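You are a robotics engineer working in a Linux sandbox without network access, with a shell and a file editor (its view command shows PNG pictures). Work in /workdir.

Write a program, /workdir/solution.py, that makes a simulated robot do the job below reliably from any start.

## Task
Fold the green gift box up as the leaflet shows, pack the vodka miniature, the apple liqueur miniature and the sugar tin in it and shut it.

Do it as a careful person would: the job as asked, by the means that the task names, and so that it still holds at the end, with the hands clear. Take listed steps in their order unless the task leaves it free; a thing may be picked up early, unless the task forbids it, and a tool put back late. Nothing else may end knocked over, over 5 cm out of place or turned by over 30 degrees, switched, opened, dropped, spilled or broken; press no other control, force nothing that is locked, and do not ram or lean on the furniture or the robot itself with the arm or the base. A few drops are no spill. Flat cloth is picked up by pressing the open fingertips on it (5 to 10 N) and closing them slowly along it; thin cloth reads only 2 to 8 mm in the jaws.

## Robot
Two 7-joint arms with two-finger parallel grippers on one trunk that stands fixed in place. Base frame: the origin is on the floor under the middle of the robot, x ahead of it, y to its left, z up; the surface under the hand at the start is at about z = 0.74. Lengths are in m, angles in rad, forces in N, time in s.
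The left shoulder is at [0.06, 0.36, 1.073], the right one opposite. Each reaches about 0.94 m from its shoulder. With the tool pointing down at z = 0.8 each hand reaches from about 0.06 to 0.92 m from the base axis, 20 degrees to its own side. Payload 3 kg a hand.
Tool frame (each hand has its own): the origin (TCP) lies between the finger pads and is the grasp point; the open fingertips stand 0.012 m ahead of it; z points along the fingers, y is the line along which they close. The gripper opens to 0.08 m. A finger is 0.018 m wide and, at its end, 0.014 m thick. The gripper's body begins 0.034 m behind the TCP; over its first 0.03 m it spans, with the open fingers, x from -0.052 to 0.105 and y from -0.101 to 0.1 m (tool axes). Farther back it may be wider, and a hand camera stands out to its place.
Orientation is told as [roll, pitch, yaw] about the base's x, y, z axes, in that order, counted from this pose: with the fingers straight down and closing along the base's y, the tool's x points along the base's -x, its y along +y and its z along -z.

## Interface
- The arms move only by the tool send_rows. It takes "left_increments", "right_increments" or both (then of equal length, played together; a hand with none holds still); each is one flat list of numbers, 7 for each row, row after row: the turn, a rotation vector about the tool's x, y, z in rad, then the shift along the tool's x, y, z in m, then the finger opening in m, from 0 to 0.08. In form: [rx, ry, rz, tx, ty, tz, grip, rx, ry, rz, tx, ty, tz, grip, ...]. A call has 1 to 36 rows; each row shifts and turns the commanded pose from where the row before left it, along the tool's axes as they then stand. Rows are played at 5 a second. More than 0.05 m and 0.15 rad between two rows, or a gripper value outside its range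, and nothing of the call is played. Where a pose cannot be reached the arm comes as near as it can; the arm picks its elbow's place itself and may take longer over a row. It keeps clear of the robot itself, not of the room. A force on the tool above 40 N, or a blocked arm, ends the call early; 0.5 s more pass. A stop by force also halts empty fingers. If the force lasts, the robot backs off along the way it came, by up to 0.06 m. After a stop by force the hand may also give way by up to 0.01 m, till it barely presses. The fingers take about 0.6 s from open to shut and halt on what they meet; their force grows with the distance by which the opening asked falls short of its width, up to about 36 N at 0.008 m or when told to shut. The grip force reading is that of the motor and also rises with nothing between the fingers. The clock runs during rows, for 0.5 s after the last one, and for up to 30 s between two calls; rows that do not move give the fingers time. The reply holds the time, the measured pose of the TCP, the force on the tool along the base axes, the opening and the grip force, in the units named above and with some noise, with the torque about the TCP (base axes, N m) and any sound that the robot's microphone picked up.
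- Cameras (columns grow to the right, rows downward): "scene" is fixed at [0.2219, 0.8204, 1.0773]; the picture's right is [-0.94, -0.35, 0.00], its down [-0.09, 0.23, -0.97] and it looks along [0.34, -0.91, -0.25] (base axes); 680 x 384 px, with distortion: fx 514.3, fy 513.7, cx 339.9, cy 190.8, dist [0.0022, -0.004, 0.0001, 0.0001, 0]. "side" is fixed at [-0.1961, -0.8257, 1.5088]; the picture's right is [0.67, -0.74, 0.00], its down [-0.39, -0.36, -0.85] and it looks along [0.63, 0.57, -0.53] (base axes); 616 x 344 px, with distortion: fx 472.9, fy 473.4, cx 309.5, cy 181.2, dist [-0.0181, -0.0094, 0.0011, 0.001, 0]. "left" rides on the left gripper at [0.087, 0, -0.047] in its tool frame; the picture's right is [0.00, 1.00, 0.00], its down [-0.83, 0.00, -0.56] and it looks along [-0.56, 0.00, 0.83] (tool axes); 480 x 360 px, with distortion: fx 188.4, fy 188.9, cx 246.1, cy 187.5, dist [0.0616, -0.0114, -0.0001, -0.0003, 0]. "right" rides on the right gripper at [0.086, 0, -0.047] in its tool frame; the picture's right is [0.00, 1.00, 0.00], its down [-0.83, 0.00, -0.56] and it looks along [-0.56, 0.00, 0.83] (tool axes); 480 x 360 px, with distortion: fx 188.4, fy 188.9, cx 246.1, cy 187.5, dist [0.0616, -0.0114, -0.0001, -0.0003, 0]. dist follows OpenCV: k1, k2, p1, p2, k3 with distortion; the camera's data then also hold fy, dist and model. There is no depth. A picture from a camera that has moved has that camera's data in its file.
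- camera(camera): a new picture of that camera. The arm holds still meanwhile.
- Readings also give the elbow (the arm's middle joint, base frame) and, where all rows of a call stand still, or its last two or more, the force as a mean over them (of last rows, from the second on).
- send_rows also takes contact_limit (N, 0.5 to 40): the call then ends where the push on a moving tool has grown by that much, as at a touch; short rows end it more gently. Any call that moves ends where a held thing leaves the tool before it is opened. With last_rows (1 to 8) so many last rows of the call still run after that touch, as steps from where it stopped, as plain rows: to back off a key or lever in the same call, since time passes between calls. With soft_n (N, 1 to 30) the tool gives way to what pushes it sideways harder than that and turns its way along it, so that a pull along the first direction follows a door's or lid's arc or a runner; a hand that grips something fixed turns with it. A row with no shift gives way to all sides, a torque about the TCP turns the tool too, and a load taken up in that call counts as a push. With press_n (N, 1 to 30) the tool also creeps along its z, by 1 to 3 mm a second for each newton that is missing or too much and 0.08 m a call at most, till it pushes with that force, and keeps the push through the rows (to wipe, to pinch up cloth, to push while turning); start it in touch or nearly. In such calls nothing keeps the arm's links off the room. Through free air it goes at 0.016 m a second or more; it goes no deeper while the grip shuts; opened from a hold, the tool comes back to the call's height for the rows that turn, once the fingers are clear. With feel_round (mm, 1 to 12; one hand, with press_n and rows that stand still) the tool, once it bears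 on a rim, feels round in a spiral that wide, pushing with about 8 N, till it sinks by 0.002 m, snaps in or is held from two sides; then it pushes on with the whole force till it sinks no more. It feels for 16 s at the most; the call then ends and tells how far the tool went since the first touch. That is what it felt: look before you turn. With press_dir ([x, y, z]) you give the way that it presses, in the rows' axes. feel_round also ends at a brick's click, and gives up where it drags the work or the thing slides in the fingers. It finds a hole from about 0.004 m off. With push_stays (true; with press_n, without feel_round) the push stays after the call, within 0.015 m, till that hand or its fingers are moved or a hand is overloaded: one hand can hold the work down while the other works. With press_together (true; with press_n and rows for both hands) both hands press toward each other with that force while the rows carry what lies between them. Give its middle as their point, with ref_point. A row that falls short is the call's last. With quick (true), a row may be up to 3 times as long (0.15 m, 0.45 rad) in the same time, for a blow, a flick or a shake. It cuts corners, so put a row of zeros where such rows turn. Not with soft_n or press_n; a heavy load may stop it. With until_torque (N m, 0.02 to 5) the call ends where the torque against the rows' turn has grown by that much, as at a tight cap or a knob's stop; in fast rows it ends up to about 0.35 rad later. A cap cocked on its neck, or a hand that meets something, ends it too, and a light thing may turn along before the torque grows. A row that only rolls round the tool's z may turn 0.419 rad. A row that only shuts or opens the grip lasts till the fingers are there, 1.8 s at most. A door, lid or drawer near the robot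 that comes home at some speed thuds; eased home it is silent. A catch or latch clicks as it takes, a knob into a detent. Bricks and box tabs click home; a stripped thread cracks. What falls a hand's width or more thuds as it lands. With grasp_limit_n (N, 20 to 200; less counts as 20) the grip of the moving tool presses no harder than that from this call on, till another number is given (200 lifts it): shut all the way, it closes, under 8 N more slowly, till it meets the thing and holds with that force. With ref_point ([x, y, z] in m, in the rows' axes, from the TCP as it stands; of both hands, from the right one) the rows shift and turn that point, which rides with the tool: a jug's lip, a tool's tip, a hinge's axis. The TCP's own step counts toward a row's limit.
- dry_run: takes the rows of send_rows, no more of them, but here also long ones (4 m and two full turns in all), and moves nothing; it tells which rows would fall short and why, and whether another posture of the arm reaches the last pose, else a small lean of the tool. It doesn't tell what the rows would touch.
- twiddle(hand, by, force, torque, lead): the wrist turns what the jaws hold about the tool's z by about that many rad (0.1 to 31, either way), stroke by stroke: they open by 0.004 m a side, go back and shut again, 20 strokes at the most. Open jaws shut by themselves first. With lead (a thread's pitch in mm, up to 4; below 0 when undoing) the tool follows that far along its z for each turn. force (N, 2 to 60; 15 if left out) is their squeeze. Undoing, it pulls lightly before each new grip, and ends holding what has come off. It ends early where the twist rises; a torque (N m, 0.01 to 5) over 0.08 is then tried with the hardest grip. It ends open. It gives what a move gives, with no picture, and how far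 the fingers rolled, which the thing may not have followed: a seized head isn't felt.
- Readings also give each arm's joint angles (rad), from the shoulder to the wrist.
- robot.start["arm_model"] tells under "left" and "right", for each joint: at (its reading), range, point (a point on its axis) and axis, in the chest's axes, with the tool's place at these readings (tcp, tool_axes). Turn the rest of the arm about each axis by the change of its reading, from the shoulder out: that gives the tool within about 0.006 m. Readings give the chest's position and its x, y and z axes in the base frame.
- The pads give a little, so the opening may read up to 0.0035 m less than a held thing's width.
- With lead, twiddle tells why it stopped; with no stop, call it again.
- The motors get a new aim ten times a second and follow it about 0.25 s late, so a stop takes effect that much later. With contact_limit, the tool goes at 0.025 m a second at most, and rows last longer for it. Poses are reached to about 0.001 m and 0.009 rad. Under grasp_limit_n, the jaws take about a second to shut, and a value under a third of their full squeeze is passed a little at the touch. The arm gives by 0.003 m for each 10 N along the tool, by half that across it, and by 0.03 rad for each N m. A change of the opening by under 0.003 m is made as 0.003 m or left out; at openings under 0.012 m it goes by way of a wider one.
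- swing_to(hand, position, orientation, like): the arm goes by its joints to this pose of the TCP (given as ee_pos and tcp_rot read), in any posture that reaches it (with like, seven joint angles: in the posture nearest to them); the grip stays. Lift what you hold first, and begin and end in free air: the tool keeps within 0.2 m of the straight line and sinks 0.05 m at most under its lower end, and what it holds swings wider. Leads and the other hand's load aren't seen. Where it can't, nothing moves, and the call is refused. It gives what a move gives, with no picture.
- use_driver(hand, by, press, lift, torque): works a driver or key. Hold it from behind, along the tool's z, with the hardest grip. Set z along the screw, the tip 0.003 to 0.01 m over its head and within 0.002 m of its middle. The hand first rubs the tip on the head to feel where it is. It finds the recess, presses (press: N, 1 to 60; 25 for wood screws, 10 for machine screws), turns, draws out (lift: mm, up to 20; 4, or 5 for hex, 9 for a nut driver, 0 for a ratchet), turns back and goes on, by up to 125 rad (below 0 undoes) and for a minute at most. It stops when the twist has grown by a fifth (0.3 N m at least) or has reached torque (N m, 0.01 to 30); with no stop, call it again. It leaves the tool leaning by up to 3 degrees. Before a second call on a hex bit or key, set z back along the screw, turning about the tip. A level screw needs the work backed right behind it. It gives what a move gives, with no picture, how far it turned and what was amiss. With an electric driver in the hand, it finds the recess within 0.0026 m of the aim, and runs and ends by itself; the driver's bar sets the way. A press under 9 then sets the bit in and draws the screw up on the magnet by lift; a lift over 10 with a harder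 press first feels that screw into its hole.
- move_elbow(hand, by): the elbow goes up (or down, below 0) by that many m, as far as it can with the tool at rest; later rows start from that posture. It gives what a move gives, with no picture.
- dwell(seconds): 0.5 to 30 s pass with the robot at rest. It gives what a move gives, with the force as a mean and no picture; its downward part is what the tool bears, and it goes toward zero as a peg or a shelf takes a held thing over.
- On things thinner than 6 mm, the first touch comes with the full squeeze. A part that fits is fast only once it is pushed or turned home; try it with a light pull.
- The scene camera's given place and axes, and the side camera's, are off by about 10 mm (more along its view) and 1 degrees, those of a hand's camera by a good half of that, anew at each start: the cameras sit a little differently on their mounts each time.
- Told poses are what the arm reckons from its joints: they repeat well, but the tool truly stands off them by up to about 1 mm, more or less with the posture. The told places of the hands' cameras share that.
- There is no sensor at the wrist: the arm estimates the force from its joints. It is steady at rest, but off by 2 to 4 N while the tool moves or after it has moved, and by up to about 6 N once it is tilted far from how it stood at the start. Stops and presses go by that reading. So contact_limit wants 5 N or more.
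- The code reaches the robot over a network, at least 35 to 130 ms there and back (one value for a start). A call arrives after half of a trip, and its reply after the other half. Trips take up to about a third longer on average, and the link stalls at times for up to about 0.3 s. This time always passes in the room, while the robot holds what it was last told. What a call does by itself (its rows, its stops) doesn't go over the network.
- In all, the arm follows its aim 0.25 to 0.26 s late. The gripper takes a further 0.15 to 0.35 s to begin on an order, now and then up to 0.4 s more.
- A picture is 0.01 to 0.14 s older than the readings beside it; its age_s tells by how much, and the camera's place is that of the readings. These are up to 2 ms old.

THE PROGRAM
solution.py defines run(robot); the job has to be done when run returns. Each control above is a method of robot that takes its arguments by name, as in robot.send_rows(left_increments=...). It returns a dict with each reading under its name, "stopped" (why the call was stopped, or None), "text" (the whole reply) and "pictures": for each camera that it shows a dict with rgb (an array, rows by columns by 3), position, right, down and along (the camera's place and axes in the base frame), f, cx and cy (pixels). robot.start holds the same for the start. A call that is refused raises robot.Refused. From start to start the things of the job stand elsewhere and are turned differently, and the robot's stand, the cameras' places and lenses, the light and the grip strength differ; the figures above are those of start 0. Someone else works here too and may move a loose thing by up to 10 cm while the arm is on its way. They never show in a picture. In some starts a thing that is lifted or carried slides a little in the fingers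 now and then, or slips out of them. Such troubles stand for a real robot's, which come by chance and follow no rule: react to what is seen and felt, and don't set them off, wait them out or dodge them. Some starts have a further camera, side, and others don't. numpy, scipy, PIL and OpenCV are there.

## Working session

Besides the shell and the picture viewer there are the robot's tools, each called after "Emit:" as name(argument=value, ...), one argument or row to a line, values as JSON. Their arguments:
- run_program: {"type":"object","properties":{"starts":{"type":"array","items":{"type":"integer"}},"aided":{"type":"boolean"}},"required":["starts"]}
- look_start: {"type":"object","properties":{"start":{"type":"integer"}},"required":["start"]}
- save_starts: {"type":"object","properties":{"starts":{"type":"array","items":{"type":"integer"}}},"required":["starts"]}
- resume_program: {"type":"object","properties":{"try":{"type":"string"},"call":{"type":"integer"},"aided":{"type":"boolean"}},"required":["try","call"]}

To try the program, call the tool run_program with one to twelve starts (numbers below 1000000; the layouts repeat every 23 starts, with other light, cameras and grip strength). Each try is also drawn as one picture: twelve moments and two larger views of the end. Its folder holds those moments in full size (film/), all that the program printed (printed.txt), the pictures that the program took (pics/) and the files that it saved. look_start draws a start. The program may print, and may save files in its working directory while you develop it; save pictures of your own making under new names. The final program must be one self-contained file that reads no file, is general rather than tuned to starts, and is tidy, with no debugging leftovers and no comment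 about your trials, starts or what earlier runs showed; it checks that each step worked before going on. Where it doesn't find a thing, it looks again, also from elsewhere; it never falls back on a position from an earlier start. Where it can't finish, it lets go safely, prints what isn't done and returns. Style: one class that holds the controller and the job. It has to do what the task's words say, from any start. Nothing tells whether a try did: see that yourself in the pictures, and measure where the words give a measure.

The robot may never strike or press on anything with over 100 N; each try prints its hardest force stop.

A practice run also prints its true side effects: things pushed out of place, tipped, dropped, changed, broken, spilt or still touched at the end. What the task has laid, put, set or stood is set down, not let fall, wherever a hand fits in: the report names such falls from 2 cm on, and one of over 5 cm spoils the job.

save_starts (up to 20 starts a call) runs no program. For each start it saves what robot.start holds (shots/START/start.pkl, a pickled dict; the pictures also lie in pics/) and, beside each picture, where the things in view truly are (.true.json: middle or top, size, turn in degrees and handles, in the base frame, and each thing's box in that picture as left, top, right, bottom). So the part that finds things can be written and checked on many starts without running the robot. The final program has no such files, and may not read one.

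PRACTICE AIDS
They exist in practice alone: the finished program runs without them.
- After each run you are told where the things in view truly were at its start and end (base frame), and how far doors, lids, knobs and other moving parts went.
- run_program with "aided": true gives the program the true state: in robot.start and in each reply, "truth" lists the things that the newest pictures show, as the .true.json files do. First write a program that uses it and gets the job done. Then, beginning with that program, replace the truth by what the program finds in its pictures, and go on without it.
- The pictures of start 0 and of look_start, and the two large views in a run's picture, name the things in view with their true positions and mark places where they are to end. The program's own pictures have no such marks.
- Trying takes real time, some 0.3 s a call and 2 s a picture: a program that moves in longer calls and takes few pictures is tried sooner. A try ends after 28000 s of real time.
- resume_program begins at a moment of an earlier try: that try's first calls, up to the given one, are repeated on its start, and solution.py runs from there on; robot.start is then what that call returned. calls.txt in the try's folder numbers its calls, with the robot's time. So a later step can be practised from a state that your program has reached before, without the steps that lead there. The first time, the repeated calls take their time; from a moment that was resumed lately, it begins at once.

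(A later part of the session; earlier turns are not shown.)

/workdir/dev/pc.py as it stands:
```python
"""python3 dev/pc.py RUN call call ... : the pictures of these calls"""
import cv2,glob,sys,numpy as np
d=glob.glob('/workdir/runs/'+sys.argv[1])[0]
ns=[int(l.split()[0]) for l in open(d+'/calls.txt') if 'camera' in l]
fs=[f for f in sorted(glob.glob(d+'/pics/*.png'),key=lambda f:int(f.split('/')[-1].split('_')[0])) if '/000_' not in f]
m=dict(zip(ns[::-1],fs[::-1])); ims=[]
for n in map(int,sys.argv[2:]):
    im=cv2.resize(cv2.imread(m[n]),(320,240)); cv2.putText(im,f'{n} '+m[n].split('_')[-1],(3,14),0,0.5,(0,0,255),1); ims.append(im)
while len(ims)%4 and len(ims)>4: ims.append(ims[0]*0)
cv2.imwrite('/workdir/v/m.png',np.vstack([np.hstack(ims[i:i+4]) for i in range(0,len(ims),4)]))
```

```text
truly, at the end (base frame, m): green gift box middle [0.513, 0.058, 0.741], turned -89.0 degrees; vodka miniature middle [0.509, 0.107, 0.753], turned 95.0 degrees; green gift box inside top [0.517, 0.058, 0.743], turned -89.0 degrees; apple liqueur miniature middle [0.514, 0.009, 0.753], turned -89.0 degrees; sugar tin middle [0.514, 0.058, 0.752], turned -123.0 degrees; green gift box left wall top middle [0.511, 0.158, 0.805], turned to 89.4 degrees (shut 90.0, open 0.0); green gift box left outer wall middle [0.511, 0.161, 0.773], turned to 89.6 degrees (shut 90.0, open 0.0); green gift box left lid wing middle [0.511, 0.15, 0.779], turned to 89.1 degrees (shut 90.0, open 0.0); green gift box left front ear middle [0.476, 0.157, 0.772], turned to 89.5 degrees (shut 90.0, open 0.0); green gift box left inner wall middle [0.511, 0.154, 0.774], turned to 90.0 degrees (shut 90.0, open 0.0); green gift box left back ear middle [0.544, 0.159, 0.771], turned to 89.6 degrees (shut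 90.0, open 0.0); green gift box lid middle [0.513, 0.058, 0.802], turned to 91.1 degrees (shut 90.0, open 0.0); green gift box right wall top middle [0.515, -0.042, 0.805], turned to 88.6 degrees (shut 90.0, open 0.0); green gift box tuck flap middle [0.454, 0.057, 0.772], turned to 88.5 degrees (shut 90.0, open 0.0); green gift box front wall middle [0.451, 0.056, 0.773], turned to 89.2 degrees (shut 90.0, open 0.0); green gift box back wall middle [0.574, 0.059, 0.773], turned to 91.1 degrees (shut 90.0, open 0.0)
truly, parts that move: green gift box left wall top turns from 90 (shut) to 0 (open) degrees: 0 at the start, 0 to 99.2 on the way, 89.4 at the end; green gift box left inner wall turns from 90 (shut) to 0 (open) degrees: 0 at the start, 0 to 114.7 on the way, 90 at the end; green gift box left front ear turns from 90 (shut) to 0 (open) degrees: -0 at the start, -27.8 to 145.6 on the way, 89.5 at the end; green gift box left outer wall turns from 90 (shut) to 0 (open) degrees: 0 at the start, 0 to 90.4 on the way, 89.6 at the end; green gift box right inner wall turns from 90 (shut) to 0 (open) degrees: 0 at the start, 0 to 114.8 on the way, 90.7 at the end; green gift box right wall top turns from 90 (shut) to 0 (open) degrees: 0 at the start, 0 to 99.3 on the way, 88.6 at the end; green gift box right outer wall turns from 90 (shut) to 0 (open) degrees: 0 at the start, 0 to 90.4 on the way, 89.6 at the end; green gift box left back ear turns from 90 (shut) to 0 (open) degrees: 0 at the start, 0 to 146.7 on the way, 89.6 at the end
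The box is folded, packed and shut.

start 548: the program ran to its end; ended at 1026 s after 477 calls; force stops 0; side effects: none; picture: runs/124_start548/film.png
truly, at the start (base frame, m): green gift box middle [0.466, 0.109, 0.741], turned -51.0 degrees; vodka miniature middle [0.515, -0.16, 0.75], turned -29.0 degrees; green gift box inside top [0.469, 0.111, 0.743], turned -51.0 degrees; apple liqueur miniature middle [0.651, -0.108, 0.75], turned 41.0 degrees; sugar tin middle [0.596, 0.414, 0.749], turned -49.0 degrees; green gift box right inner wall middle [0.594, -0.05, 0.741], turned to 0.0 degrees (shut 90.0, open 0.0); green gift box right wall top middle [0.573, -0.023, 0.741], turned to 0.0 degrees (shut 90.0, open 0.0); green gift box right front ear middle [0.475, -0.048, 0.741], turned to -0.0 degrees (shut 90.0, open 0.0); green gift box left lid wing middle [0.537, 0.315, 0.741], turned to 0.0 degrees (shut 90.0, open 0.0); green gift box right outer wall middle [0.551, 0.004, 0.741], turned to 0.0 degrees (shut 90.0, open 0.0); green gift box tuck flap middle [0.677, 0.28, 0.741], turned to -0.0 degrees (shut 90.0, open 0.0); green gift box lid middle [0.609, 0.225, 0.741], turned to -0.0 degrees (shut 90.0, open 0.0); green gift box left back ear middle [0.457, 0.265, 0.741], turned to 0.0 degrees (shut 90.0, open 0.0); green gift box right back ear middle [0.617, 0.067, 0.741], turned to 0.0 degrees (shut 90.0, open 0.0); green gift box back wall middle [0.538, 0.167, 0.741], turned to -0.0 degrees (shut 90.0, open 0.0); green gift box right lid wing middle [0.682, 0.136, 0.741], turned to 0.0 degrees (shut 90.0, open 0.0)
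truly, at the end (base frame, m): green gift box middle [0.458, 0.14, 0.741], turned -92.0 degrees; vodka miniature middle [0.462, 0.19, 0.753], turned -92.0 degrees; green gift box inside top [0.462, 0.14, 0.743], turned -92.0 degrees; apple liqueur miniature middle [0.458, 0.092, 0.753], turned 86.0 degrees; sugar tin middle [0.459, 0.138, 0.752], turned -51.0 degrees; green gift box left wall top middle [0.462, 0.24, 0.805], turned to 89.7 degrees (shut 90.0, open 0.0); green gift box left outer wall middle [0.463, 0.243, 0.773], turned to 89.6 degrees (shut 90.0, open 0.0); green gift box left lid wing middle [0.462, 0.232, 0.779], turned to 89.1 degrees (shut 90.0, open 0.0); green gift box left front ear middle [0.428, 0.241, 0.772], turned to 89.5 degrees (shut 90.0, open 0.0); green gift box left inner wall middle [0.462, 0.236, 0.774], turned to 89.7 degrees (shut 90.0, open 0.0); green gift box left back ear middle [0.496, 0.239, 0.771], turned to 89.6 degrees (shut 90.0, open 0.0); green gift box right wall top middle [0.454, 0.04, 0.805], turned to 89.6 degrees (shut 90.0, open 0.0); green gift box lid middle [0.459, 0.14, 0.802], turned to 91.1 degrees (shut 90.0, open 0.0); green gift box tuck flap middle [0.399, 0.142, 0.772], turned to 88.5 degrees (shut 90.0, open 0.0); green gift box front wall middle [0.396, 0.143, 0.773], turned to 89.2 degrees (shut 90.0, open 0.0); green gift box back wall middle [0.519, 0.137, 0.773], turned to 91.1 degrees (shut 90.0, open 0.0)
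truly, parts that move: green gift box right inner wall turns from 90 (shut) to 0 (open) degrees: 0 at the start, 0 to 108.1 on the way, 89.7 at the end; green gift box right wall top turns from 90 (shut) to 0 (open) degrees: 0 at the start, 0 to 99.3 on the way, 89.6 at the end; green gift box right front ear turns from 90 (shut) to 0 (open) degrees: -0 at the start, -27.8 to 144.5 on the way, 89.5 at the end; green gift box left lid wing turns from 90 (shut) to 0 (open) degrees: 0 at the start, 0 to 150.2 on the way, 89.1 at the end; green gift box right outer wall turns from 90 (shut) to 0 (open) degrees: 0 at the start, 0 to 90.4 on the way, 89.6 at the end; green gift box tuck flap turns from 90 (shut) to 0 (open) degrees: -0 at the start, -1.3 to 110.8 on the way, 88.5 at the end; green gift box lid turns from 90 (shut) to 0 (open) degrees: -0 at the start, -5 to 91.1 on the way, 91.1 at the end; green gift box left back ear turns from 90 (shut) to 0 (open) degrees: 0 at the start, 0 to 146 on the way, 89.6 at the end
The box is folded, packed and shut.

start 549: the program ran to its end; ended at 1178 s after 564 calls; force stops 0; side effects: none; picture: runs/124_start549/film.png
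truly, at the start (base frame, m): green gift box middle [0.554, -0.059, 0.741], turned 70.0 degrees; vodka miniature middle [0.599, -0.337, 0.75], turned -93.0 degrees; green gift box inside top [0.55, -0.057, 0.743], turned 70.0 degrees; apple liqueur miniature middle [0.338, -0.18, 0.75], turned -97.0 degrees; sugar tin middle [0.75, 0.105, 0.749], turned 44.0 degrees; green gift box right inner wall middle [0.623, 0.133, 0.741], turned to 0.0 degrees (shut 90.0, open 0.0); green gift box right wall top middle [0.611, 0.101, 0.741], turned to 0.0 degrees (shut 90.0, open 0.0); green gift box right outer wall middle [0.599, 0.068, 0.741], turned to 0.0 degrees (shut 90.0, open 0.0); green gift box right back ear middle [0.511, 0.092, 0.741], turned to 0.0 degrees (shut 90.0, open 0.0); green gift box right front ear middle [0.683, 0.03, 0.741], turned to -0.0 degrees (shut 90.0, open 0.0); green gift box left inner wall middle [0.484, -0.251, 0.741], turned to 0.0 degrees (shut 90.0, open 0.0); green gift box left wall top middle [0.496, -0.218, 0.741], turned to 0.0 degrees (shut 90.0, open 0.0); green gift box left outer wall middle [0.508, -0.186, 0.741], turned to 0.0 degrees (shut 90.0, open 0.0); green gift box right lid wing middle [0.418, 0.113, 0.741], turned to 0.0 degrees (shut 90.0, open 0.0); green gift box back wall middle [0.466, -0.027, 0.741], turned to -0.0 degrees (shut 90.0, open 0.0); green gift box left front ear middle [0.596, -0.21, 0.741], turned to -0.0 degrees (shut 90.0, open 0.0)
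truly, at the end (base frame, m): green gift box middle [0.484, 0.037, 0.741], turned -86.0 degrees; vodka miniature middle [0.481, 0.088, 0.753], turned -86.0 degrees; green gift box inside top [0.488, 0.037, 0.743], turned -86.0 degrees; apple liqueur miniature middle [0.488, -0.011, 0.753], turned -87.0 degrees; sugar tin middle [0.479, 0.035, 0.752], turned 49.0 degrees; green gift box left wall top middle [0.477, 0.137, 0.805], turned to 88.4 degrees (shut 90.0, open 0.0); green gift box left outer wall middle [0.477, 0.14, 0.773], turned to 89.6 degrees (shut 90.0, open 0.0); green gift box left lid wing middle [0.478, 0.129, 0.779], turned to 89.6 degrees (shut 90.0, open 0.0); green gift box left inner wall middle [0.477, 0.133, 0.774], turned to 91.0 degrees (shut 90.0, open 0.0); green gift box left front ear middle [0.442, 0.134, 0.772], turned to 89.5 degrees (shut 90.0, open 0.0); green gift box left back ear middle [0.51, 0.139, 0.771], turned to 89.6 degrees (shut 90.0, open 0.0); green gift box lid middle [0.484, 0.037, 0.802], turned to 91.1 degrees (shut 90.0, open 0.0); green gift box right wall top middle [0.491, -0.063, 0.805], turned to 88.6 degrees (shut 90.0, open 0.0); green gift box tuck flap middle [0.425, 0.033, 0.772], turned to 88.5 degrees (shut 90.0, open 0.0); green gift box front wall middle [0.422, 0.033, 0.773], turned to 89.2 degrees (shut 90.0, open 0.0); green gift box back wall middle [0.545, 0.042, 0.773], turned to 91.1 degrees (shut 90.0, open 0.0)
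truly, parts that move: green gift box right inner wall turns from 90 (shut) to 0 (open) degrees: 0 at the start, 0 to 116.9 on the way, 90.7 at the end; green gift box right wall top turns from 90 (shut) to 0 (open) degrees: 0 at the start, 0 to 99.2 on the way, 88.6 at the end; green gift box right outer wall turns from 90 (shut) to 0 (open) degrees: 0 at the start, 0 to 90.4 on the way, 89.6 at the end; green gift box right back ear turns from 90 (shut) to 0 (open) degrees: 0 at the start, 0 to 147 on the way, 89.5 at the end; green gift box right front ear turns from 90 (shut) to 0 (open) degrees: -0 at the start, -32.8 to 145.5 on the way, 89.5 at the end; green gift box left inner wall turns from 90 (shut) to 0 (open) degrees: 0 at the start, 0 to 119.7 on the way, 91 at the end; green gift box left wall top turns from 90 (shut) to 0 (open) degrees: 0 at the start, 0 to 99.3 on the way, 88.4 at the end; green gift box left outer wall turns from 90 (shut) to 0 (open) degrees: 0 at the start, 0 to 90.4 on the way, 89.6 at the end
Could not pack the apple liqueur miniature: stopped in row 18 (right hand): the held thing left the tool; the commanded pose is now the measured one
The box is folded, packed and shut.

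start 550: the program ran to its end; ended at 1057 s after 500 calls; force stops 0; side effects: none; picture: runs/124_start550/film.png
truly, at the start (base frame, m): green gift box middle [0.533, -0.091, 0.741], turned -124.0 degrees; vodka miniature middle [0.319, -0.316, 0.75], turned -153.0 degrees; green gift box inside top [0.536, -0.093, 0.743], turned -124.0 degrees; apple liqueur miniature middle [0.455, -0.368, 0.75], turned 140.0 degrees; sugar tin middle [0.716, 0.215, 0.749], turned 1.0 degrees; green gift box left front ear middle [0.529, 0.066, 0.741], turned to -0.0 degrees (shut 90.0, open 0.0); green gift box front wall middle [0.457, -0.039, 0.741], turned to 0.0 degrees (shut 90.0, open 0.0); green gift box left outer wall middle [0.609, 0.02, 0.741], turned to 0.0 degrees (shut 90.0, open 0.0); green gift box left wall top middle [0.629, 0.049, 0.741], turned to 0.0 degrees (shut 90.0, open 0.0); green gift box left inner wall middle [0.648, 0.078, 0.741], turned to 0.0 degrees (shut 90.0, open 0.0); green gift box right front ear middle [0.385, -0.144, 0.741], turned to -0.0 degrees (shut 90.0, open 0.0); green gift box left back ear middle [0.681, -0.038, 0.741], turned to 0.0 degrees (shut 90.0, open 0.0); green gift box back wall middle [0.61, -0.144, 0.741], turned to -0.0 degrees (shut 90.0, open 0.0); green gift box right outer wall middle [0.457, -0.202, 0.741], turned to 0.0 degrees (shut 90.0, open 0.0); green gift box right inner wall middle [0.418, -0.259, 0.741], turned to 0.0 degrees (shut 90.0, open 0.0); green gift box right back ear middle [0.537, -0.248, 0.741], turned to 0.0 degrees (shut 90.0, open 0.0)
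truly, at the end (base frame, m): green gift box middle [0.478, 0.003, 0.741], turned -89.0 degrees; vodka miniature middle [0.48, 0.053, 0.753], turned 91.0 degrees; green gift box inside top [0.482, 0.003, 0.743], turned -89.0 degrees; apple liqueur miniature middle [0.481, -0.045, 0.753], turned 92.0 degrees; sugar tin middle [0.477, 0.002, 0.752], turned 1.0 degrees; green gift box left wall top middle [0.477, 0.103, 0.805], turned to 89.6 degrees (shut 90.0, open 0.0); green gift box left outer wall middle [0.477, 0.107, 0.773], turned to 89.6 degrees (shut 90.0, open 0.0); green gift box left lid wing middle [0.478, 0.095, 0.779], turned to 89.1 degrees (shut 90.0, open 0.0); green gift box left front ear middle [0.443, 0.103, 0.772], turned to 89.5 degrees (shut 90.0, open 0.0); green gift box left inner wall middle [0.477, 0.099, 0.774], turned to 89.8 degrees (shut 90.0, open 0.0); green gift box left back ear middle [0.511, 0.103, 0.771], turned to 89.6 degrees (shut 90.0, open 0.0); green gift box lid middle [0.479, 0.003, 0.802], turned to 91.1 degrees (shut 90.0, open 0.0); green gift box right wall top middle [0.479, -0.097, 0.805], turned to 88.6 degrees (shut 90.0, open 0.0); green gift box tuck flap middle [0.419, 0.002, 0.772], turned to 88.4 degrees (shut 90.0, open 0.0); green gift box front wall middle [0.416, 0.002, 0.773], turned to 89.3 degrees (shut 90.0, open 0.0); green gift box back wall middle [0.539, 0.004, 0.773], turned to 91.1 degrees (shut 90.0, open 0.0)
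truly, parts that move: green gift box left front ear turns from 90 (shut) to 0 (open) degrees: -0 at the start, -28.1 to 147.1 on the way, 89.5 at the end; green gift box front wall turns from 90 (shut) to 0 (open) degrees: 0 at the start, 0 to 148.4 on the way, 89.3 at the end; green gift box left outer wall turns from 90 (shut) to 0 (open) degrees: 0 at the start, 0 to 90.4 on the way, 89.6 at the end; green gift box left wall top turns from 90 (shut) to 0 (open) degrees: 0 at the start, 0 to 99.2 on the way, 89.6 at the end; green gift box left inner wall turns from 90 (shut) to 0 (open) degrees: 0 at the start, 0 to 114.7 on the way, 89.8 at the end; green gift box right front ear turns from 90 (shut) to 0 (open) degrees: -0 at the start, -28.1 to 144.2 on the way, 89.5 at the end; green gift box left back ear turns from 90 (shut) to 0 (open) degrees: 0 at the start, 0 to 146.8 on the way, 89.6 at the end; green gift box back wall turns from 90 (shut) to 0 (open) degrees: -0 at the start, -0 to 92.6 on the way, 91.1 at the end
Could not pack the vodka miniature: stopped in row 6 (right hand): the held thing left the tool; the commanded pose is now the measured one
The box is folded, packed and shut.

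start 551: the program ran to its end; ended at 963 s after 457 calls; force stops 0; side effects: none; picture: runs/124_start551/film.png
truly, at the start (base frame, m): green gift box middle [0.477, 0.067, 0.741], turned -93.0 degrees; vodka miniature middle [0.439, -0.247, 0.75], turned -108.0 degrees; green gift box inside top [0.481, 0.067, 0.743], turned -93.0 degrees; apple liqueur miniature middle [0.673, -0.192, 0.75], turned 126.0 degrees; sugar tin middle [0.775, 0.191, 0.749], turned -144.0 degrees; green gift box right inner wall middle [0.465, -0.137, 0.741], turned to 0.0 degrees (shut 90.0, open 0.0); green gift box left inner wall middle [0.489, 0.271, 0.741], turned to 0.0 degrees (shut 90.0, open 0.0); green gift box right wall top middle [0.467, -0.103, 0.741], turned to 0.0 degrees (shut 90.0, open 0.0); green gift box left back ear middle [0.576, 0.189, 0.741], turned to 0.0 degrees (shut 90.0, open 0.0); green gift box left wall top middle [0.487, 0.236, 0.741], turned to 0.0 degrees (shut 90.0, open 0.0); green gift box right back ear middle [0.561, -0.066, 0.741], turned to 0.0 degrees (shut 90.0, open 0.0); green gift box left outer wall middle [0.485, 0.202, 0.741], turned to 0.0 degrees (shut 90.0, open 0.0); green gift box left lid wing middle [0.669, 0.171, 0.741], turned to 0.0 degrees (shut 90.0, open 0.0); green gift box right lid wing middle [0.655, -0.059, 0.741], turned to 0.0 degrees (shut 90.0, open 0.0); green gift box right outer wall middle [0.469, -0.068, 0.741], turned to 0.0 degrees (shut 90.0, open 0.0); green gift box left front ear middle [0.393, 0.199, 0.741], turned to -0.0 degrees (shut 90.0, open 0.0)
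truly, at the end (base frame, m): green gift box middle [0.475, 0.059, 0.741], turned -89.0 degrees; vodka miniature middle [0.476, 0.108, 0.753], turned -90.0 degrees; green gift box inside top [0.479, 0.059, 0.743], turned -89.0 degrees; apple liqueur miniature middle [0.477, 0.012, 0.753], turned 90.0 degrees; sugar tin middle [0.474, 0.057, 0.752], turned -143.0 degrees; green gift box left wall top middle [0.473, 0.159, 0.805], turned to 88.5 degrees (shut 90.0, open 0.0); green gift box left outer wall middle [0.473, 0.163, 0.773], turned to 89.6 degrees (shut 90.0, open 0.0); green gift box left lid wing middle [0.473, 0.151, 0.779], turned to 89.5 degrees (shut 90.0, open 0.0); green gift box left inner wall middle [0.473, 0.155, 0.774], turned to 90.8 degrees (shut 90.0, open 0.0); green gift box left front ear middle [0.438, 0.158, 0.772], turned to 89.5 degrees (shut 90.0, open 0.0); green gift box left back ear middle [0.506, 0.16, 0.771], turned to 89.6 degrees (shut 90.0, open 0.0); green gift box lid middle [0.475, 0.059, 0.802], turned to 91.1 degrees (shut 90.0, open 0.0); green gift box right wall top middle [0.477, -0.041, 0.805], turned to 88.2 degrees (shut 90.0, open 0.0); green gift box tuck flap middle [0.416, 0.058, 0.772], turned to 88.4 degrees (shut 90.0, open 0.0); green gift box front wall middle [0.413, 0.058, 0.773], turned to 89.3 degrees (shut 90.0, open 0.0); green gift box back wall middle [0.536, 0.061, 0.773], turned to 91.1 degrees (shut 90.0, open 0.0)
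truly, parts that move: green gift box right inner wall turns from 90 (shut) to 0 (open) degrees: 0 at the start, 0 to 118.6 on the way, 91.1 at the end; green gift box left inner wall turns from 90 (shut) to 0 (open) degrees: 0 at the start, 0 to 119.9 on the way, 90.8 at the end; green gift box right wall top turns from 90 (shut) to 0 (open) degrees: 0 at the start, 0 to 98.8 on the way, 88.2 at the end; green gift box left back ear turns from 90 (shut) to 0 (open) degrees: 0 at the start, 0 to 147.5 on the way, 89.6 at the end; green gift box left wall top turns from 90 (shut) to 0 (open) degrees: 0 at the start, 0 to 98.7 on the way, 88.5 at the end; green gift box right back ear turns from 90 (shut) to 0 (open) degrees: 0 at the start, 0 to 147.5 on the way, 89.5 at the end; green gift box left outer wall turns from 90 (shut) to 0 (open) degrees: 0 at the start, 0 to 90.4 on the way, 89.6 at the end; green gift box left lid wing turns from 90 (shut) to 0 (open) degrees: 0 at the start, 0 to 151.4 on the way, 89.5 at the end
The box is folded, packed and shut.

start 563: the program ran to its end; ended at 991 s after 461 calls; force stops 0; side effects: none; picture: runs/124_start563/film.png
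truly, at the start (base frame, m): green gift box middle [0.403, 0.173, 0.741], turned -111.0 degrees; vodka miniature middle [0.317, -0.129, 0.75], turned -10.0 degrees; green gift box inside top [0.406, 0.172, 0.743], turned -111.0 degrees; apple liqueur miniature middle [0.438, -0.104, 0.75], turned -62.0 degrees; sugar tin middle [0.524, 0.457, 0.749], turned 175.0 degrees; green gift box right lid wing middle [0.534, -0.001, 0.741], turned to 0.0 degrees (shut 90.0, open 0.0); green gift box tuck flap middle [0.656, 0.075, 0.741], turned to -0.0 degrees (shut 90.0, open 0.0); green gift box lid middle [0.575, 0.107, 0.741], turned to -0.0 degrees (shut 90.0, open 0.0); green gift box left inner wall middle [0.476, 0.364, 0.741], turned to 0.0 degrees (shut 90.0, open 0.0); green gift box left wall top middle [0.464, 0.332, 0.741], turned to 0.0 degrees (shut 90.0, open 0.0); green gift box left outer wall middle [0.451, 0.299, 0.741], turned to 0.0 degrees (shut 90.0, open 0.0); green gift box left back ear middle [0.534, 0.259, 0.741], turned to 0.0 degrees (shut 90.0, open 0.0); green gift box right back ear middle [0.442, 0.021, 0.741], turned to 0.0 degrees (shut 90.0, open 0.0); gift box leaflet middle [0.806, 0.185, 0.873], turned -92.0 degrees; green gift box left front ear middle [0.363, 0.325, 0.741], turned to -0.0 degrees (shut 90.0, open 0.0); green gift box back wall middle [0.489, 0.14, 0.741], turned to -0.0 degrees (shut 90.0, open 0.0)
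truly, at the end (base frame, m): green gift box middle [0.398, 0.197, 0.741], turned -92.0 degrees; vodka miniature middle [0.401, 0.248, 0.753], turned -93.0 degrees; green gift box inside top [0.402, 0.197, 0.743], turned -92.0 degrees; apple liqueur miniature middle [0.398, 0.149, 0.753], turned -93.0 degrees; sugar tin middle [0.399, 0.196, 0.752], turned 172.0 degrees; green gift box left wall top middle [0.402, 0.297, 0.805], turned to 88.8 degrees (shut 90.0, open 0.0); green gift box left outer wall middle [0.402, 0.3, 0.773], turned to 89.6 degrees (shut 90.0, open 0.0); green gift box left lid wing middle [0.402, 0.289, 0.779], turned to 89.5 degrees (shut 90.0, open 0.0); green gift box left front ear middle [0.368, 0.298, 0.772], turned to 89.5 degrees (shut 90.0, open 0.0); green gift box left inner wall middle [0.402, 0.293, 0.774], turned to 90.5 degrees (shut 90.0, open 0.0); green gift box left back ear middle [0.436, 0.296, 0.771], turned to 89.6 degrees (shut 90.0, open 0.0); green gift box lid middle [0.399, 0.197, 0.802], turned to 91.0 degrees (shut 90.0, open 0.0); green gift box right wall top middle [0.395, 0.097, 0.805], turned to 88.0 degrees (shut 90.0, open 0.0); green gift box tuck flap middle [0.34, 0.199, 0.772], turned to 88.6 degrees (shut 90.0, open 0.0); green gift box front wall middle [0.337, 0.199, 0.773], turned to 89.2 degrees (shut 90.0, open 0.0); green gift box back wall middle [0.459, 0.195, 0.773], turned to 91.2 degrees (shut 90.0, open 0.0)
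truly, parts that move: green gift box right lid wing turns from 90 (shut) to 0 (open) degrees: 0 at the start, 0 to 152.4 on the way, 90.1 at the end; green gift box tuck flap turns from 90 (shut) to 0 (open) degrees: -0 at the start, -2 to 110 on the way, 88.6 at the end; green gift box lid turns from 90 (shut) to 0 (open) degrees: -0 at the start, -5.4 to 91.1 on the way, 91 at the end; green gift box left inner wall turns from 90 (shut) to 0 (open) degrees: 0 at the start, 0 to 114.6 on the way, 90.5 at the end; green gift box left wall top turns from 90 (shut) to 0 (open) degrees: 0 at the start, 0 to 99.4 on the way, 88.8 at the end; green gift box left outer wall turns from 90 (shut) to 0 (open) degrees: 0 at the start, 0 to 90.4 on the way, 89.6 at the end; green gift box left back ear turns from 90 (shut) to 0 (open) degrees: 0 at the start, 0 to 147.8 on the way, 89.6 at the end; green gift box right back ear turns from 90 (shut) to 0 (open) degrees: 0 at the start, 0 to 146.9 on the way, 89.5 at the end
The box is folded, packed and shut.

start 586: the program ran to its end; ended at 976 s after 463 calls; force stops 0; side effects: none; picture: runs/124_start586/film.png
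truly, at the start (base frame, m): green gift box middle [0.403, 0.173, 0.741], turned -111.0 degrees; vodka miniature middle [0.317, -0.129, 0.75], turned -10.0 degrees; green gift box inside top [0.406, 0.172, 0.743], turned -111.0 degrees; apple liqueur miniature middle [0.438, -0.104, 0.75], turned -62.0 degrees; sugar tin middle [0.524, 0.457, 0.749], turned 175.0 degrees; green gift box left inner wall middle [0.476, 0.364, 0.741], turned to 0.0 degrees (shut 90.0, open 0.0); green gift box left wall top middle [0.464, 0.332, 0.741], turned to 0.0 degrees (shut 90.0, open 0.0); green gift box right lid wing middle [0.534, -0.001, 0.741], turned to 0.0 degrees (shut 90.0, open 0.0); green gift box left back ear middle [0.534, 0.259, 0.741], turned to 0.0 degrees (shut 90.0, open 0.0); green gift box left outer wall middle [0.451, 0.299, 0.741], turned to 0.0 degrees (shut 90.0, open 0.0); green gift box lid middle [0.575, 0.107, 0.741], turned to -0.0 degrees (shut 90.0, open 0.0); green gift box right back ear middle [0.442, 0.021, 0.741], turned to 0.0 degrees (shut 90.0, open 0.0); green gift box tuck flap middle [0.656, 0.075, 0.741], turned to -0.0 degrees (shut 90.0, open 0.0); green gift box left lid wing middle [0.617, 0.214, 0.741], turned to 0.0 degrees (shut 90.0, open 0.0); green gift box left front ear middle [0.363, 0.325, 0.741], turned to -0.0 degrees (shut 90.0, open 0.0); green gift box back wall middle [0.489, 0.14, 0.741], turned to -0.0 degrees (shut 90.0, open 0.0)
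truly, at the end (base frame, m): green gift box middle [0.399, 0.198, 0.741], turned -91.0 degrees; vodka miniature middle [0.4, 0.248, 0.753], turned -91.0 degrees; green gift box inside top [0.403, 0.198, 0.743], turned -91.0 degrees; apple liqueur miniature middle [0.399, 0.149, 0.753], turned -92.0 degrees; sugar tin middle [0.398, 0.196, 0.752], turned 174.0 degrees; green gift box left wall top middle [0.401, 0.298, 0.805], turned to 88.5 degrees (shut 90.0, open 0.0); green gift box left outer wall middle [0.401, 0.301, 0.773], turned to 89.6 degrees (shut 90.0, open 0.0); green gift box left lid wing middle [0.401, 0.29, 0.779], turned to 89.8 degrees (shut 90.0, open 0.0); green gift box left inner wall middle [0.401, 0.294, 0.774], turned to 90.8 degrees (shut 90.0, open 0.0); green gift box left front ear middle [0.366, 0.298, 0.772], turned to 89.5 degrees (shut 90.0, open 0.0); green gift box left back ear middle [0.434, 0.297, 0.771], turned to 89.6 degrees (shut 90.0, open 0.0); green gift box lid middle [0.399, 0.198, 0.802], turned to 91.1 degrees (shut 90.0, open 0.0); green gift box right wall top middle [0.397, 0.097, 0.805], turned to 88.3 degrees (shut 90.0, open 0.0); green gift box tuck flap middle [0.34, 0.199, 0.772], turned to 88.5 degrees (shut 90.0, open 0.0); green gift box front wall middle [0.337, 0.199, 0.773], turned to 89.2 degrees (shut 90.0, open 0.0); green gift box back wall middle [0.46, 0.196, 0.773], turned to 91.2 degrees (shut 90.0, open 0.0)
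truly, parts that move: green gift box left inner wall turns from 90 (shut) to 0 (open) degrees: 0 at the start, 0 to 117.7 on the way, 90.8 at the end; green gift box left wall top turns from 90 (shut) to 0 (open) degrees: 0 at the start, 0 to 99.4 on the way, 88.5 at the end; green gift box right lid wing turns from 90 (shut) to 0 (open) degrees: 0 at the start, 0 to 154.3 on the way, 91.2 at the end; green gift box left back ear turns from 90 (shut) to 0 (open) degrees: 0 at the start, 0 to 148 on the way, 89.6 at the end; green gift box left outer wall turns from 90 (shut) to 0 (open) degrees: 0 at the start, 0 to 90.4 on the way, 89.6 at the end; green gift box lid turns from 90 (shut) to 0 (open) degrees: -0 at the start, -5 to 91.1 on the way, 91.1 at the end; green gift box right back ear turns from 90 (shut) to 0 (open) degrees: 0 at the start, 0 to 147.7 on the way, 89.5 at the end; green gift box tuck flap turns from 90 (shut) to 0 (open) degrees: -0 at the start, -1.6 to 111.4 on the way, 88.5 at the end
The box is folded, packed and shut.
```

```bash
cd /workdir && md5sum solution.py dev/solution_v15.py runs/124_start586/solution.py && grep -nE "open\(|pickle|truth|imwrite|np\.save|np\.load" solution.py; grep -n "print(" solution.py; grep -n "^class " solution.py; ls runs/124_start540/film; python3 - <<'E'
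import cv2,glob,numpy as np
ims=[]
for d in sorted(glob.glob('runs/124_*')):
    im=cv2.imread(d+'/film.png')[410:590,960:1280].copy()
    cv2.putText(im,d.split('start')[1],(4,170),0,0.6,(0,0,255),2); ims.append(im)
cv2.imwrite('v/ends124.png',np.vstack([np.hstack(ims[i:i+4]) for i in range(0,12,4)]))
E
for s in 549 550; do echo $s; grep camera runs/124_start$s/calls.txt | tail -52 | head -32 | cut -d' ' -f1 | tr '\n' ' '; echo; done
python3 dev/pc.py 124_start549 $(grep camera runs/124_start549/calls.txt | tail -42 | head -20 | cut -d' ' -f1) && cp v/m.png v/s549.png
python3 dev/pc.py 124_start550 $(grep camera runs/124_start550/calls.txt | tail -52 | head -20 | cut -d' ' -f1) && cp v/m.png v/s550.png
```

```text
63f28db8edf773e018da0835632d4e54  solution.py
63f28db8edf773e018da0835632d4e54  dev/solution_v15.py
63f28db8edf773e018da0835632d4e54  runs/124_start586/solution.py
1568:                print(f'Could not {what}: {trouble}')
1577:        print('Not done: ' + '; '.join(what for what, _ in todo) if todo else 'The box is folded, packed and shut.')
716:class Trouble(Exception):
720:class GiftBox:
00_0s.png
01_41s.png
02_68s.png
03_118s.png
04_167s.png
05_242s.png
06_302s.png
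07_430s.png
08_593s.png
09_781s.png
10_871s.png
11_1007s.png
549
365 371 375 376 377 378 382 384 397 398 399 400 404 406 412 413 414 420 424 425 426 427 431 433 439 440 441 447 454 455 459 460 
550
299 305 312 314 320 321 322 328 332 333 334 335 339 341 347 348 349 355 359 360 361 362 366 368 374 375 376 382 389 390 394 395 
```

View /workdir/v/ends124.png

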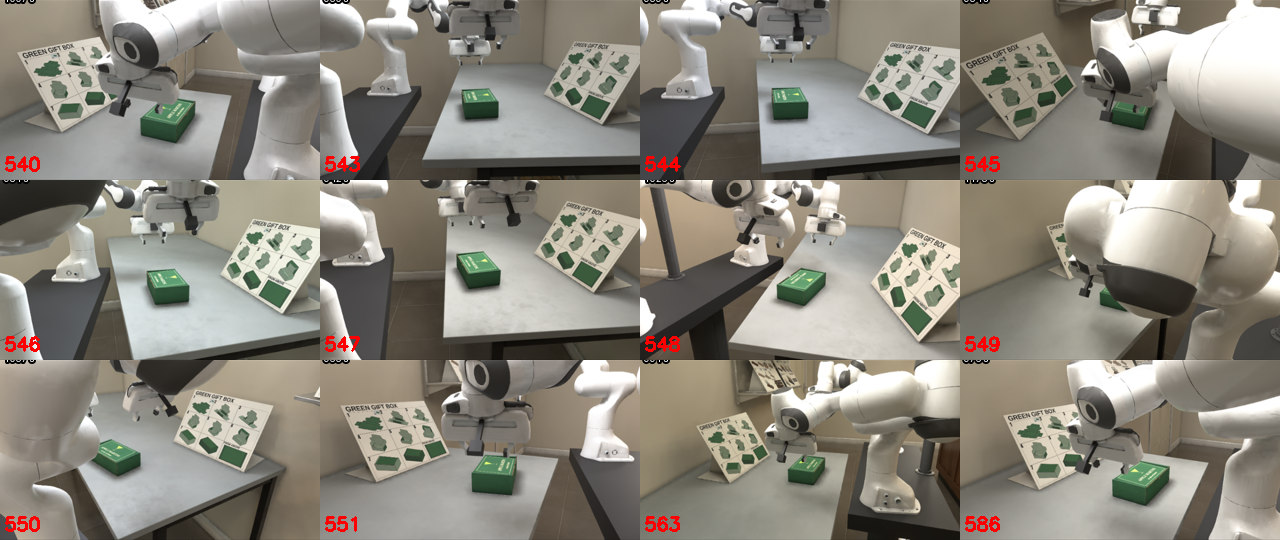

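View /workdir/v/s549.png

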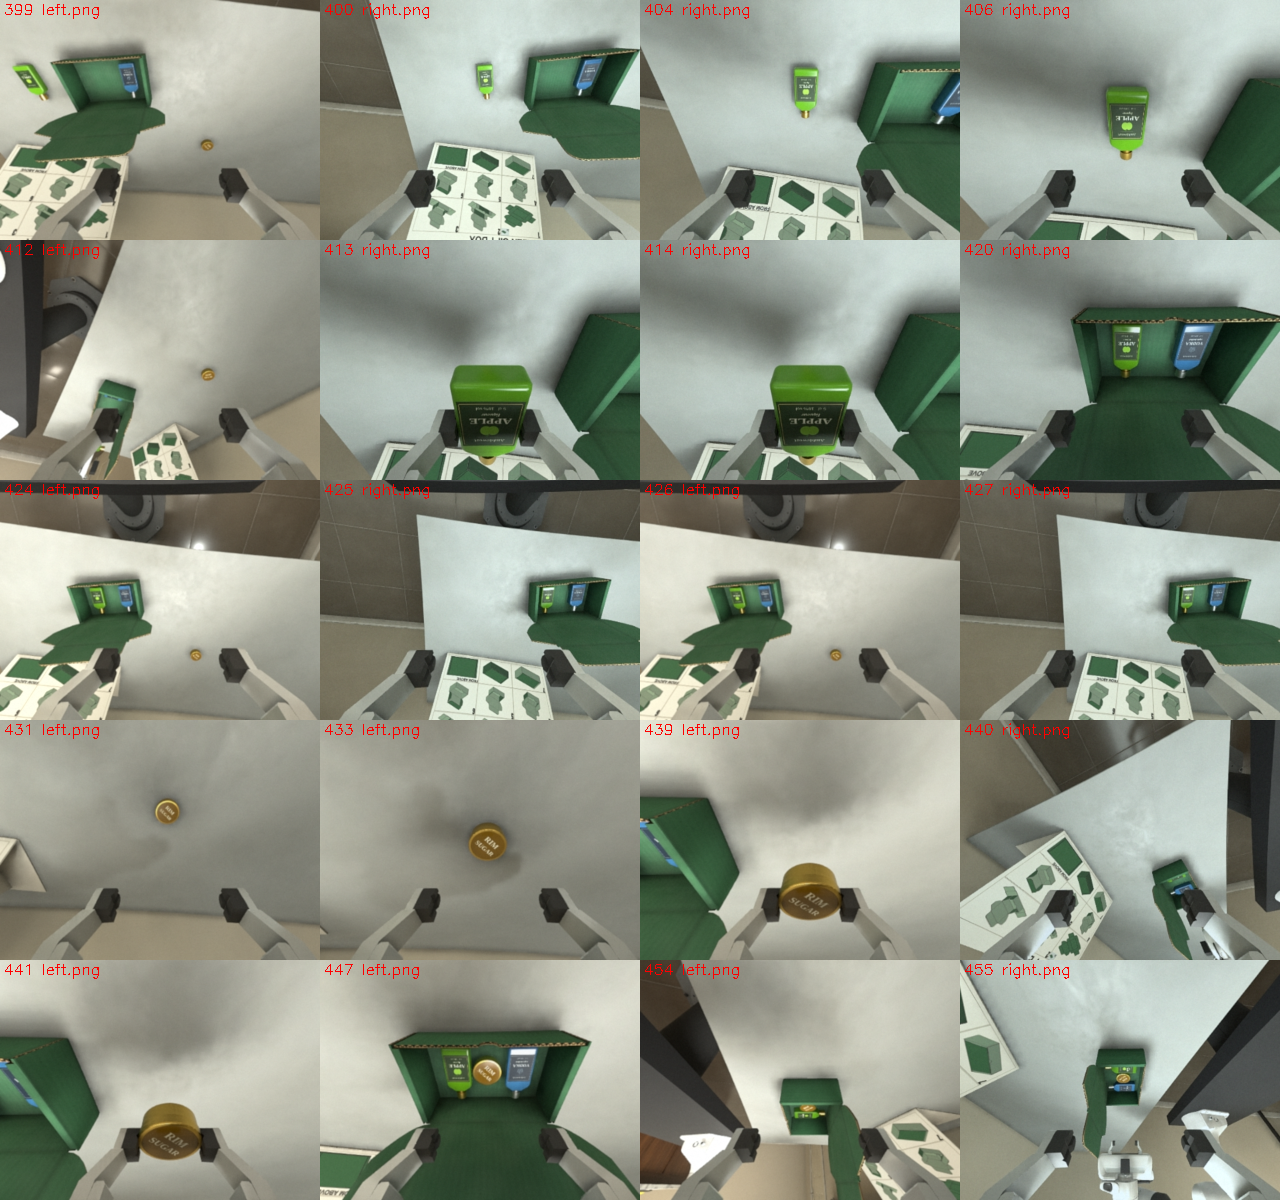

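View /workdir/v/s550.png

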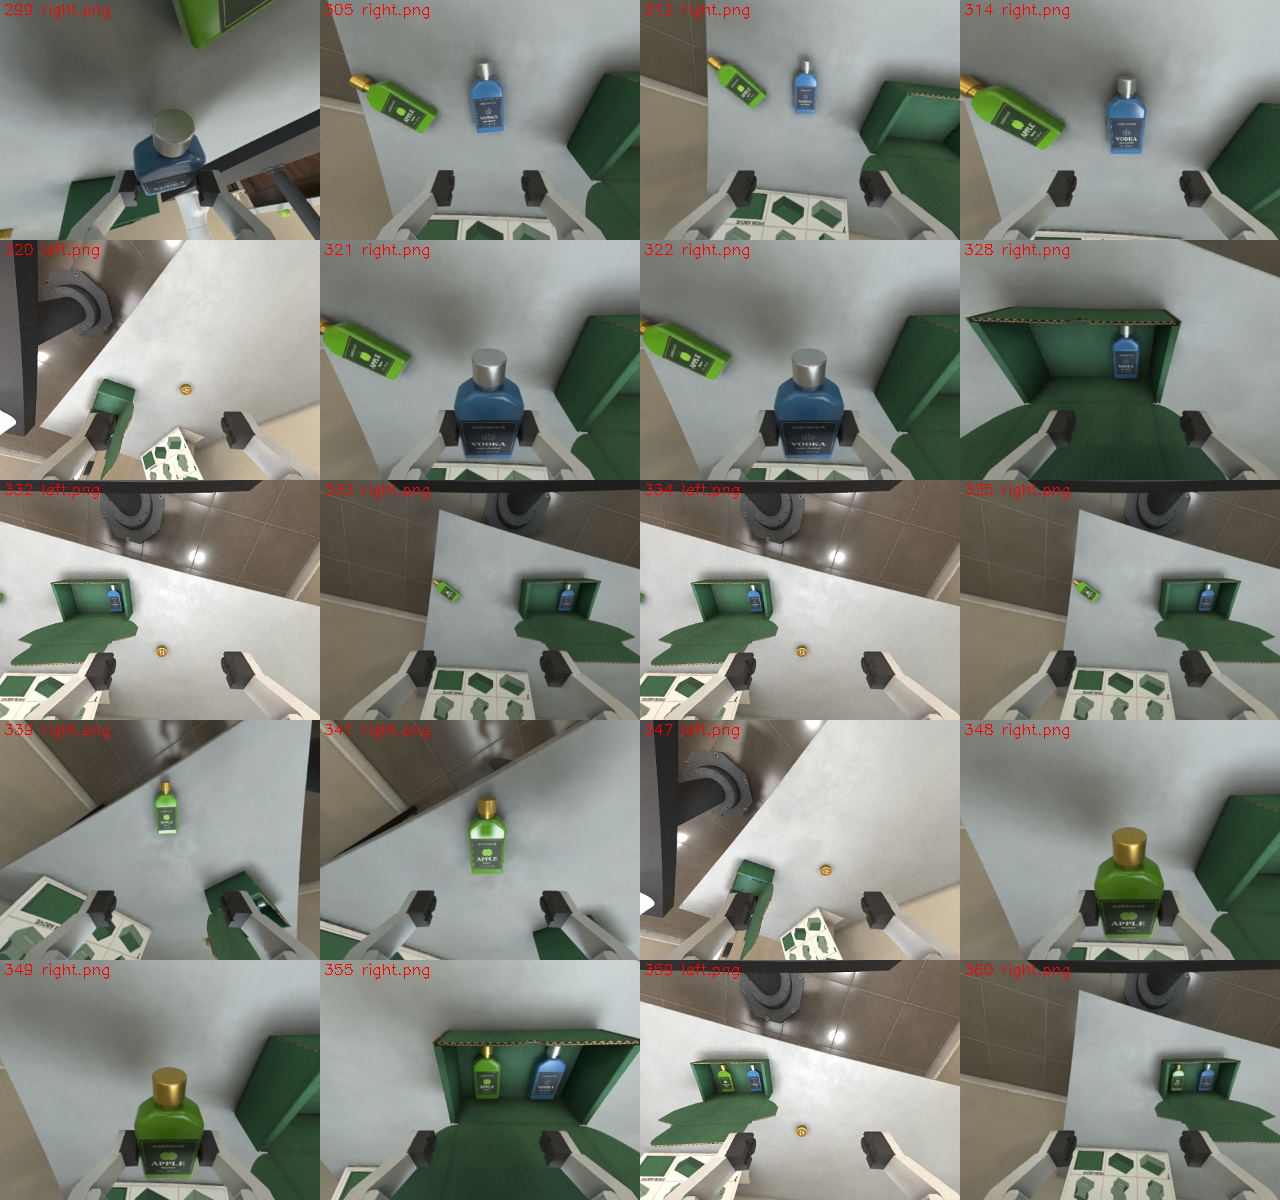

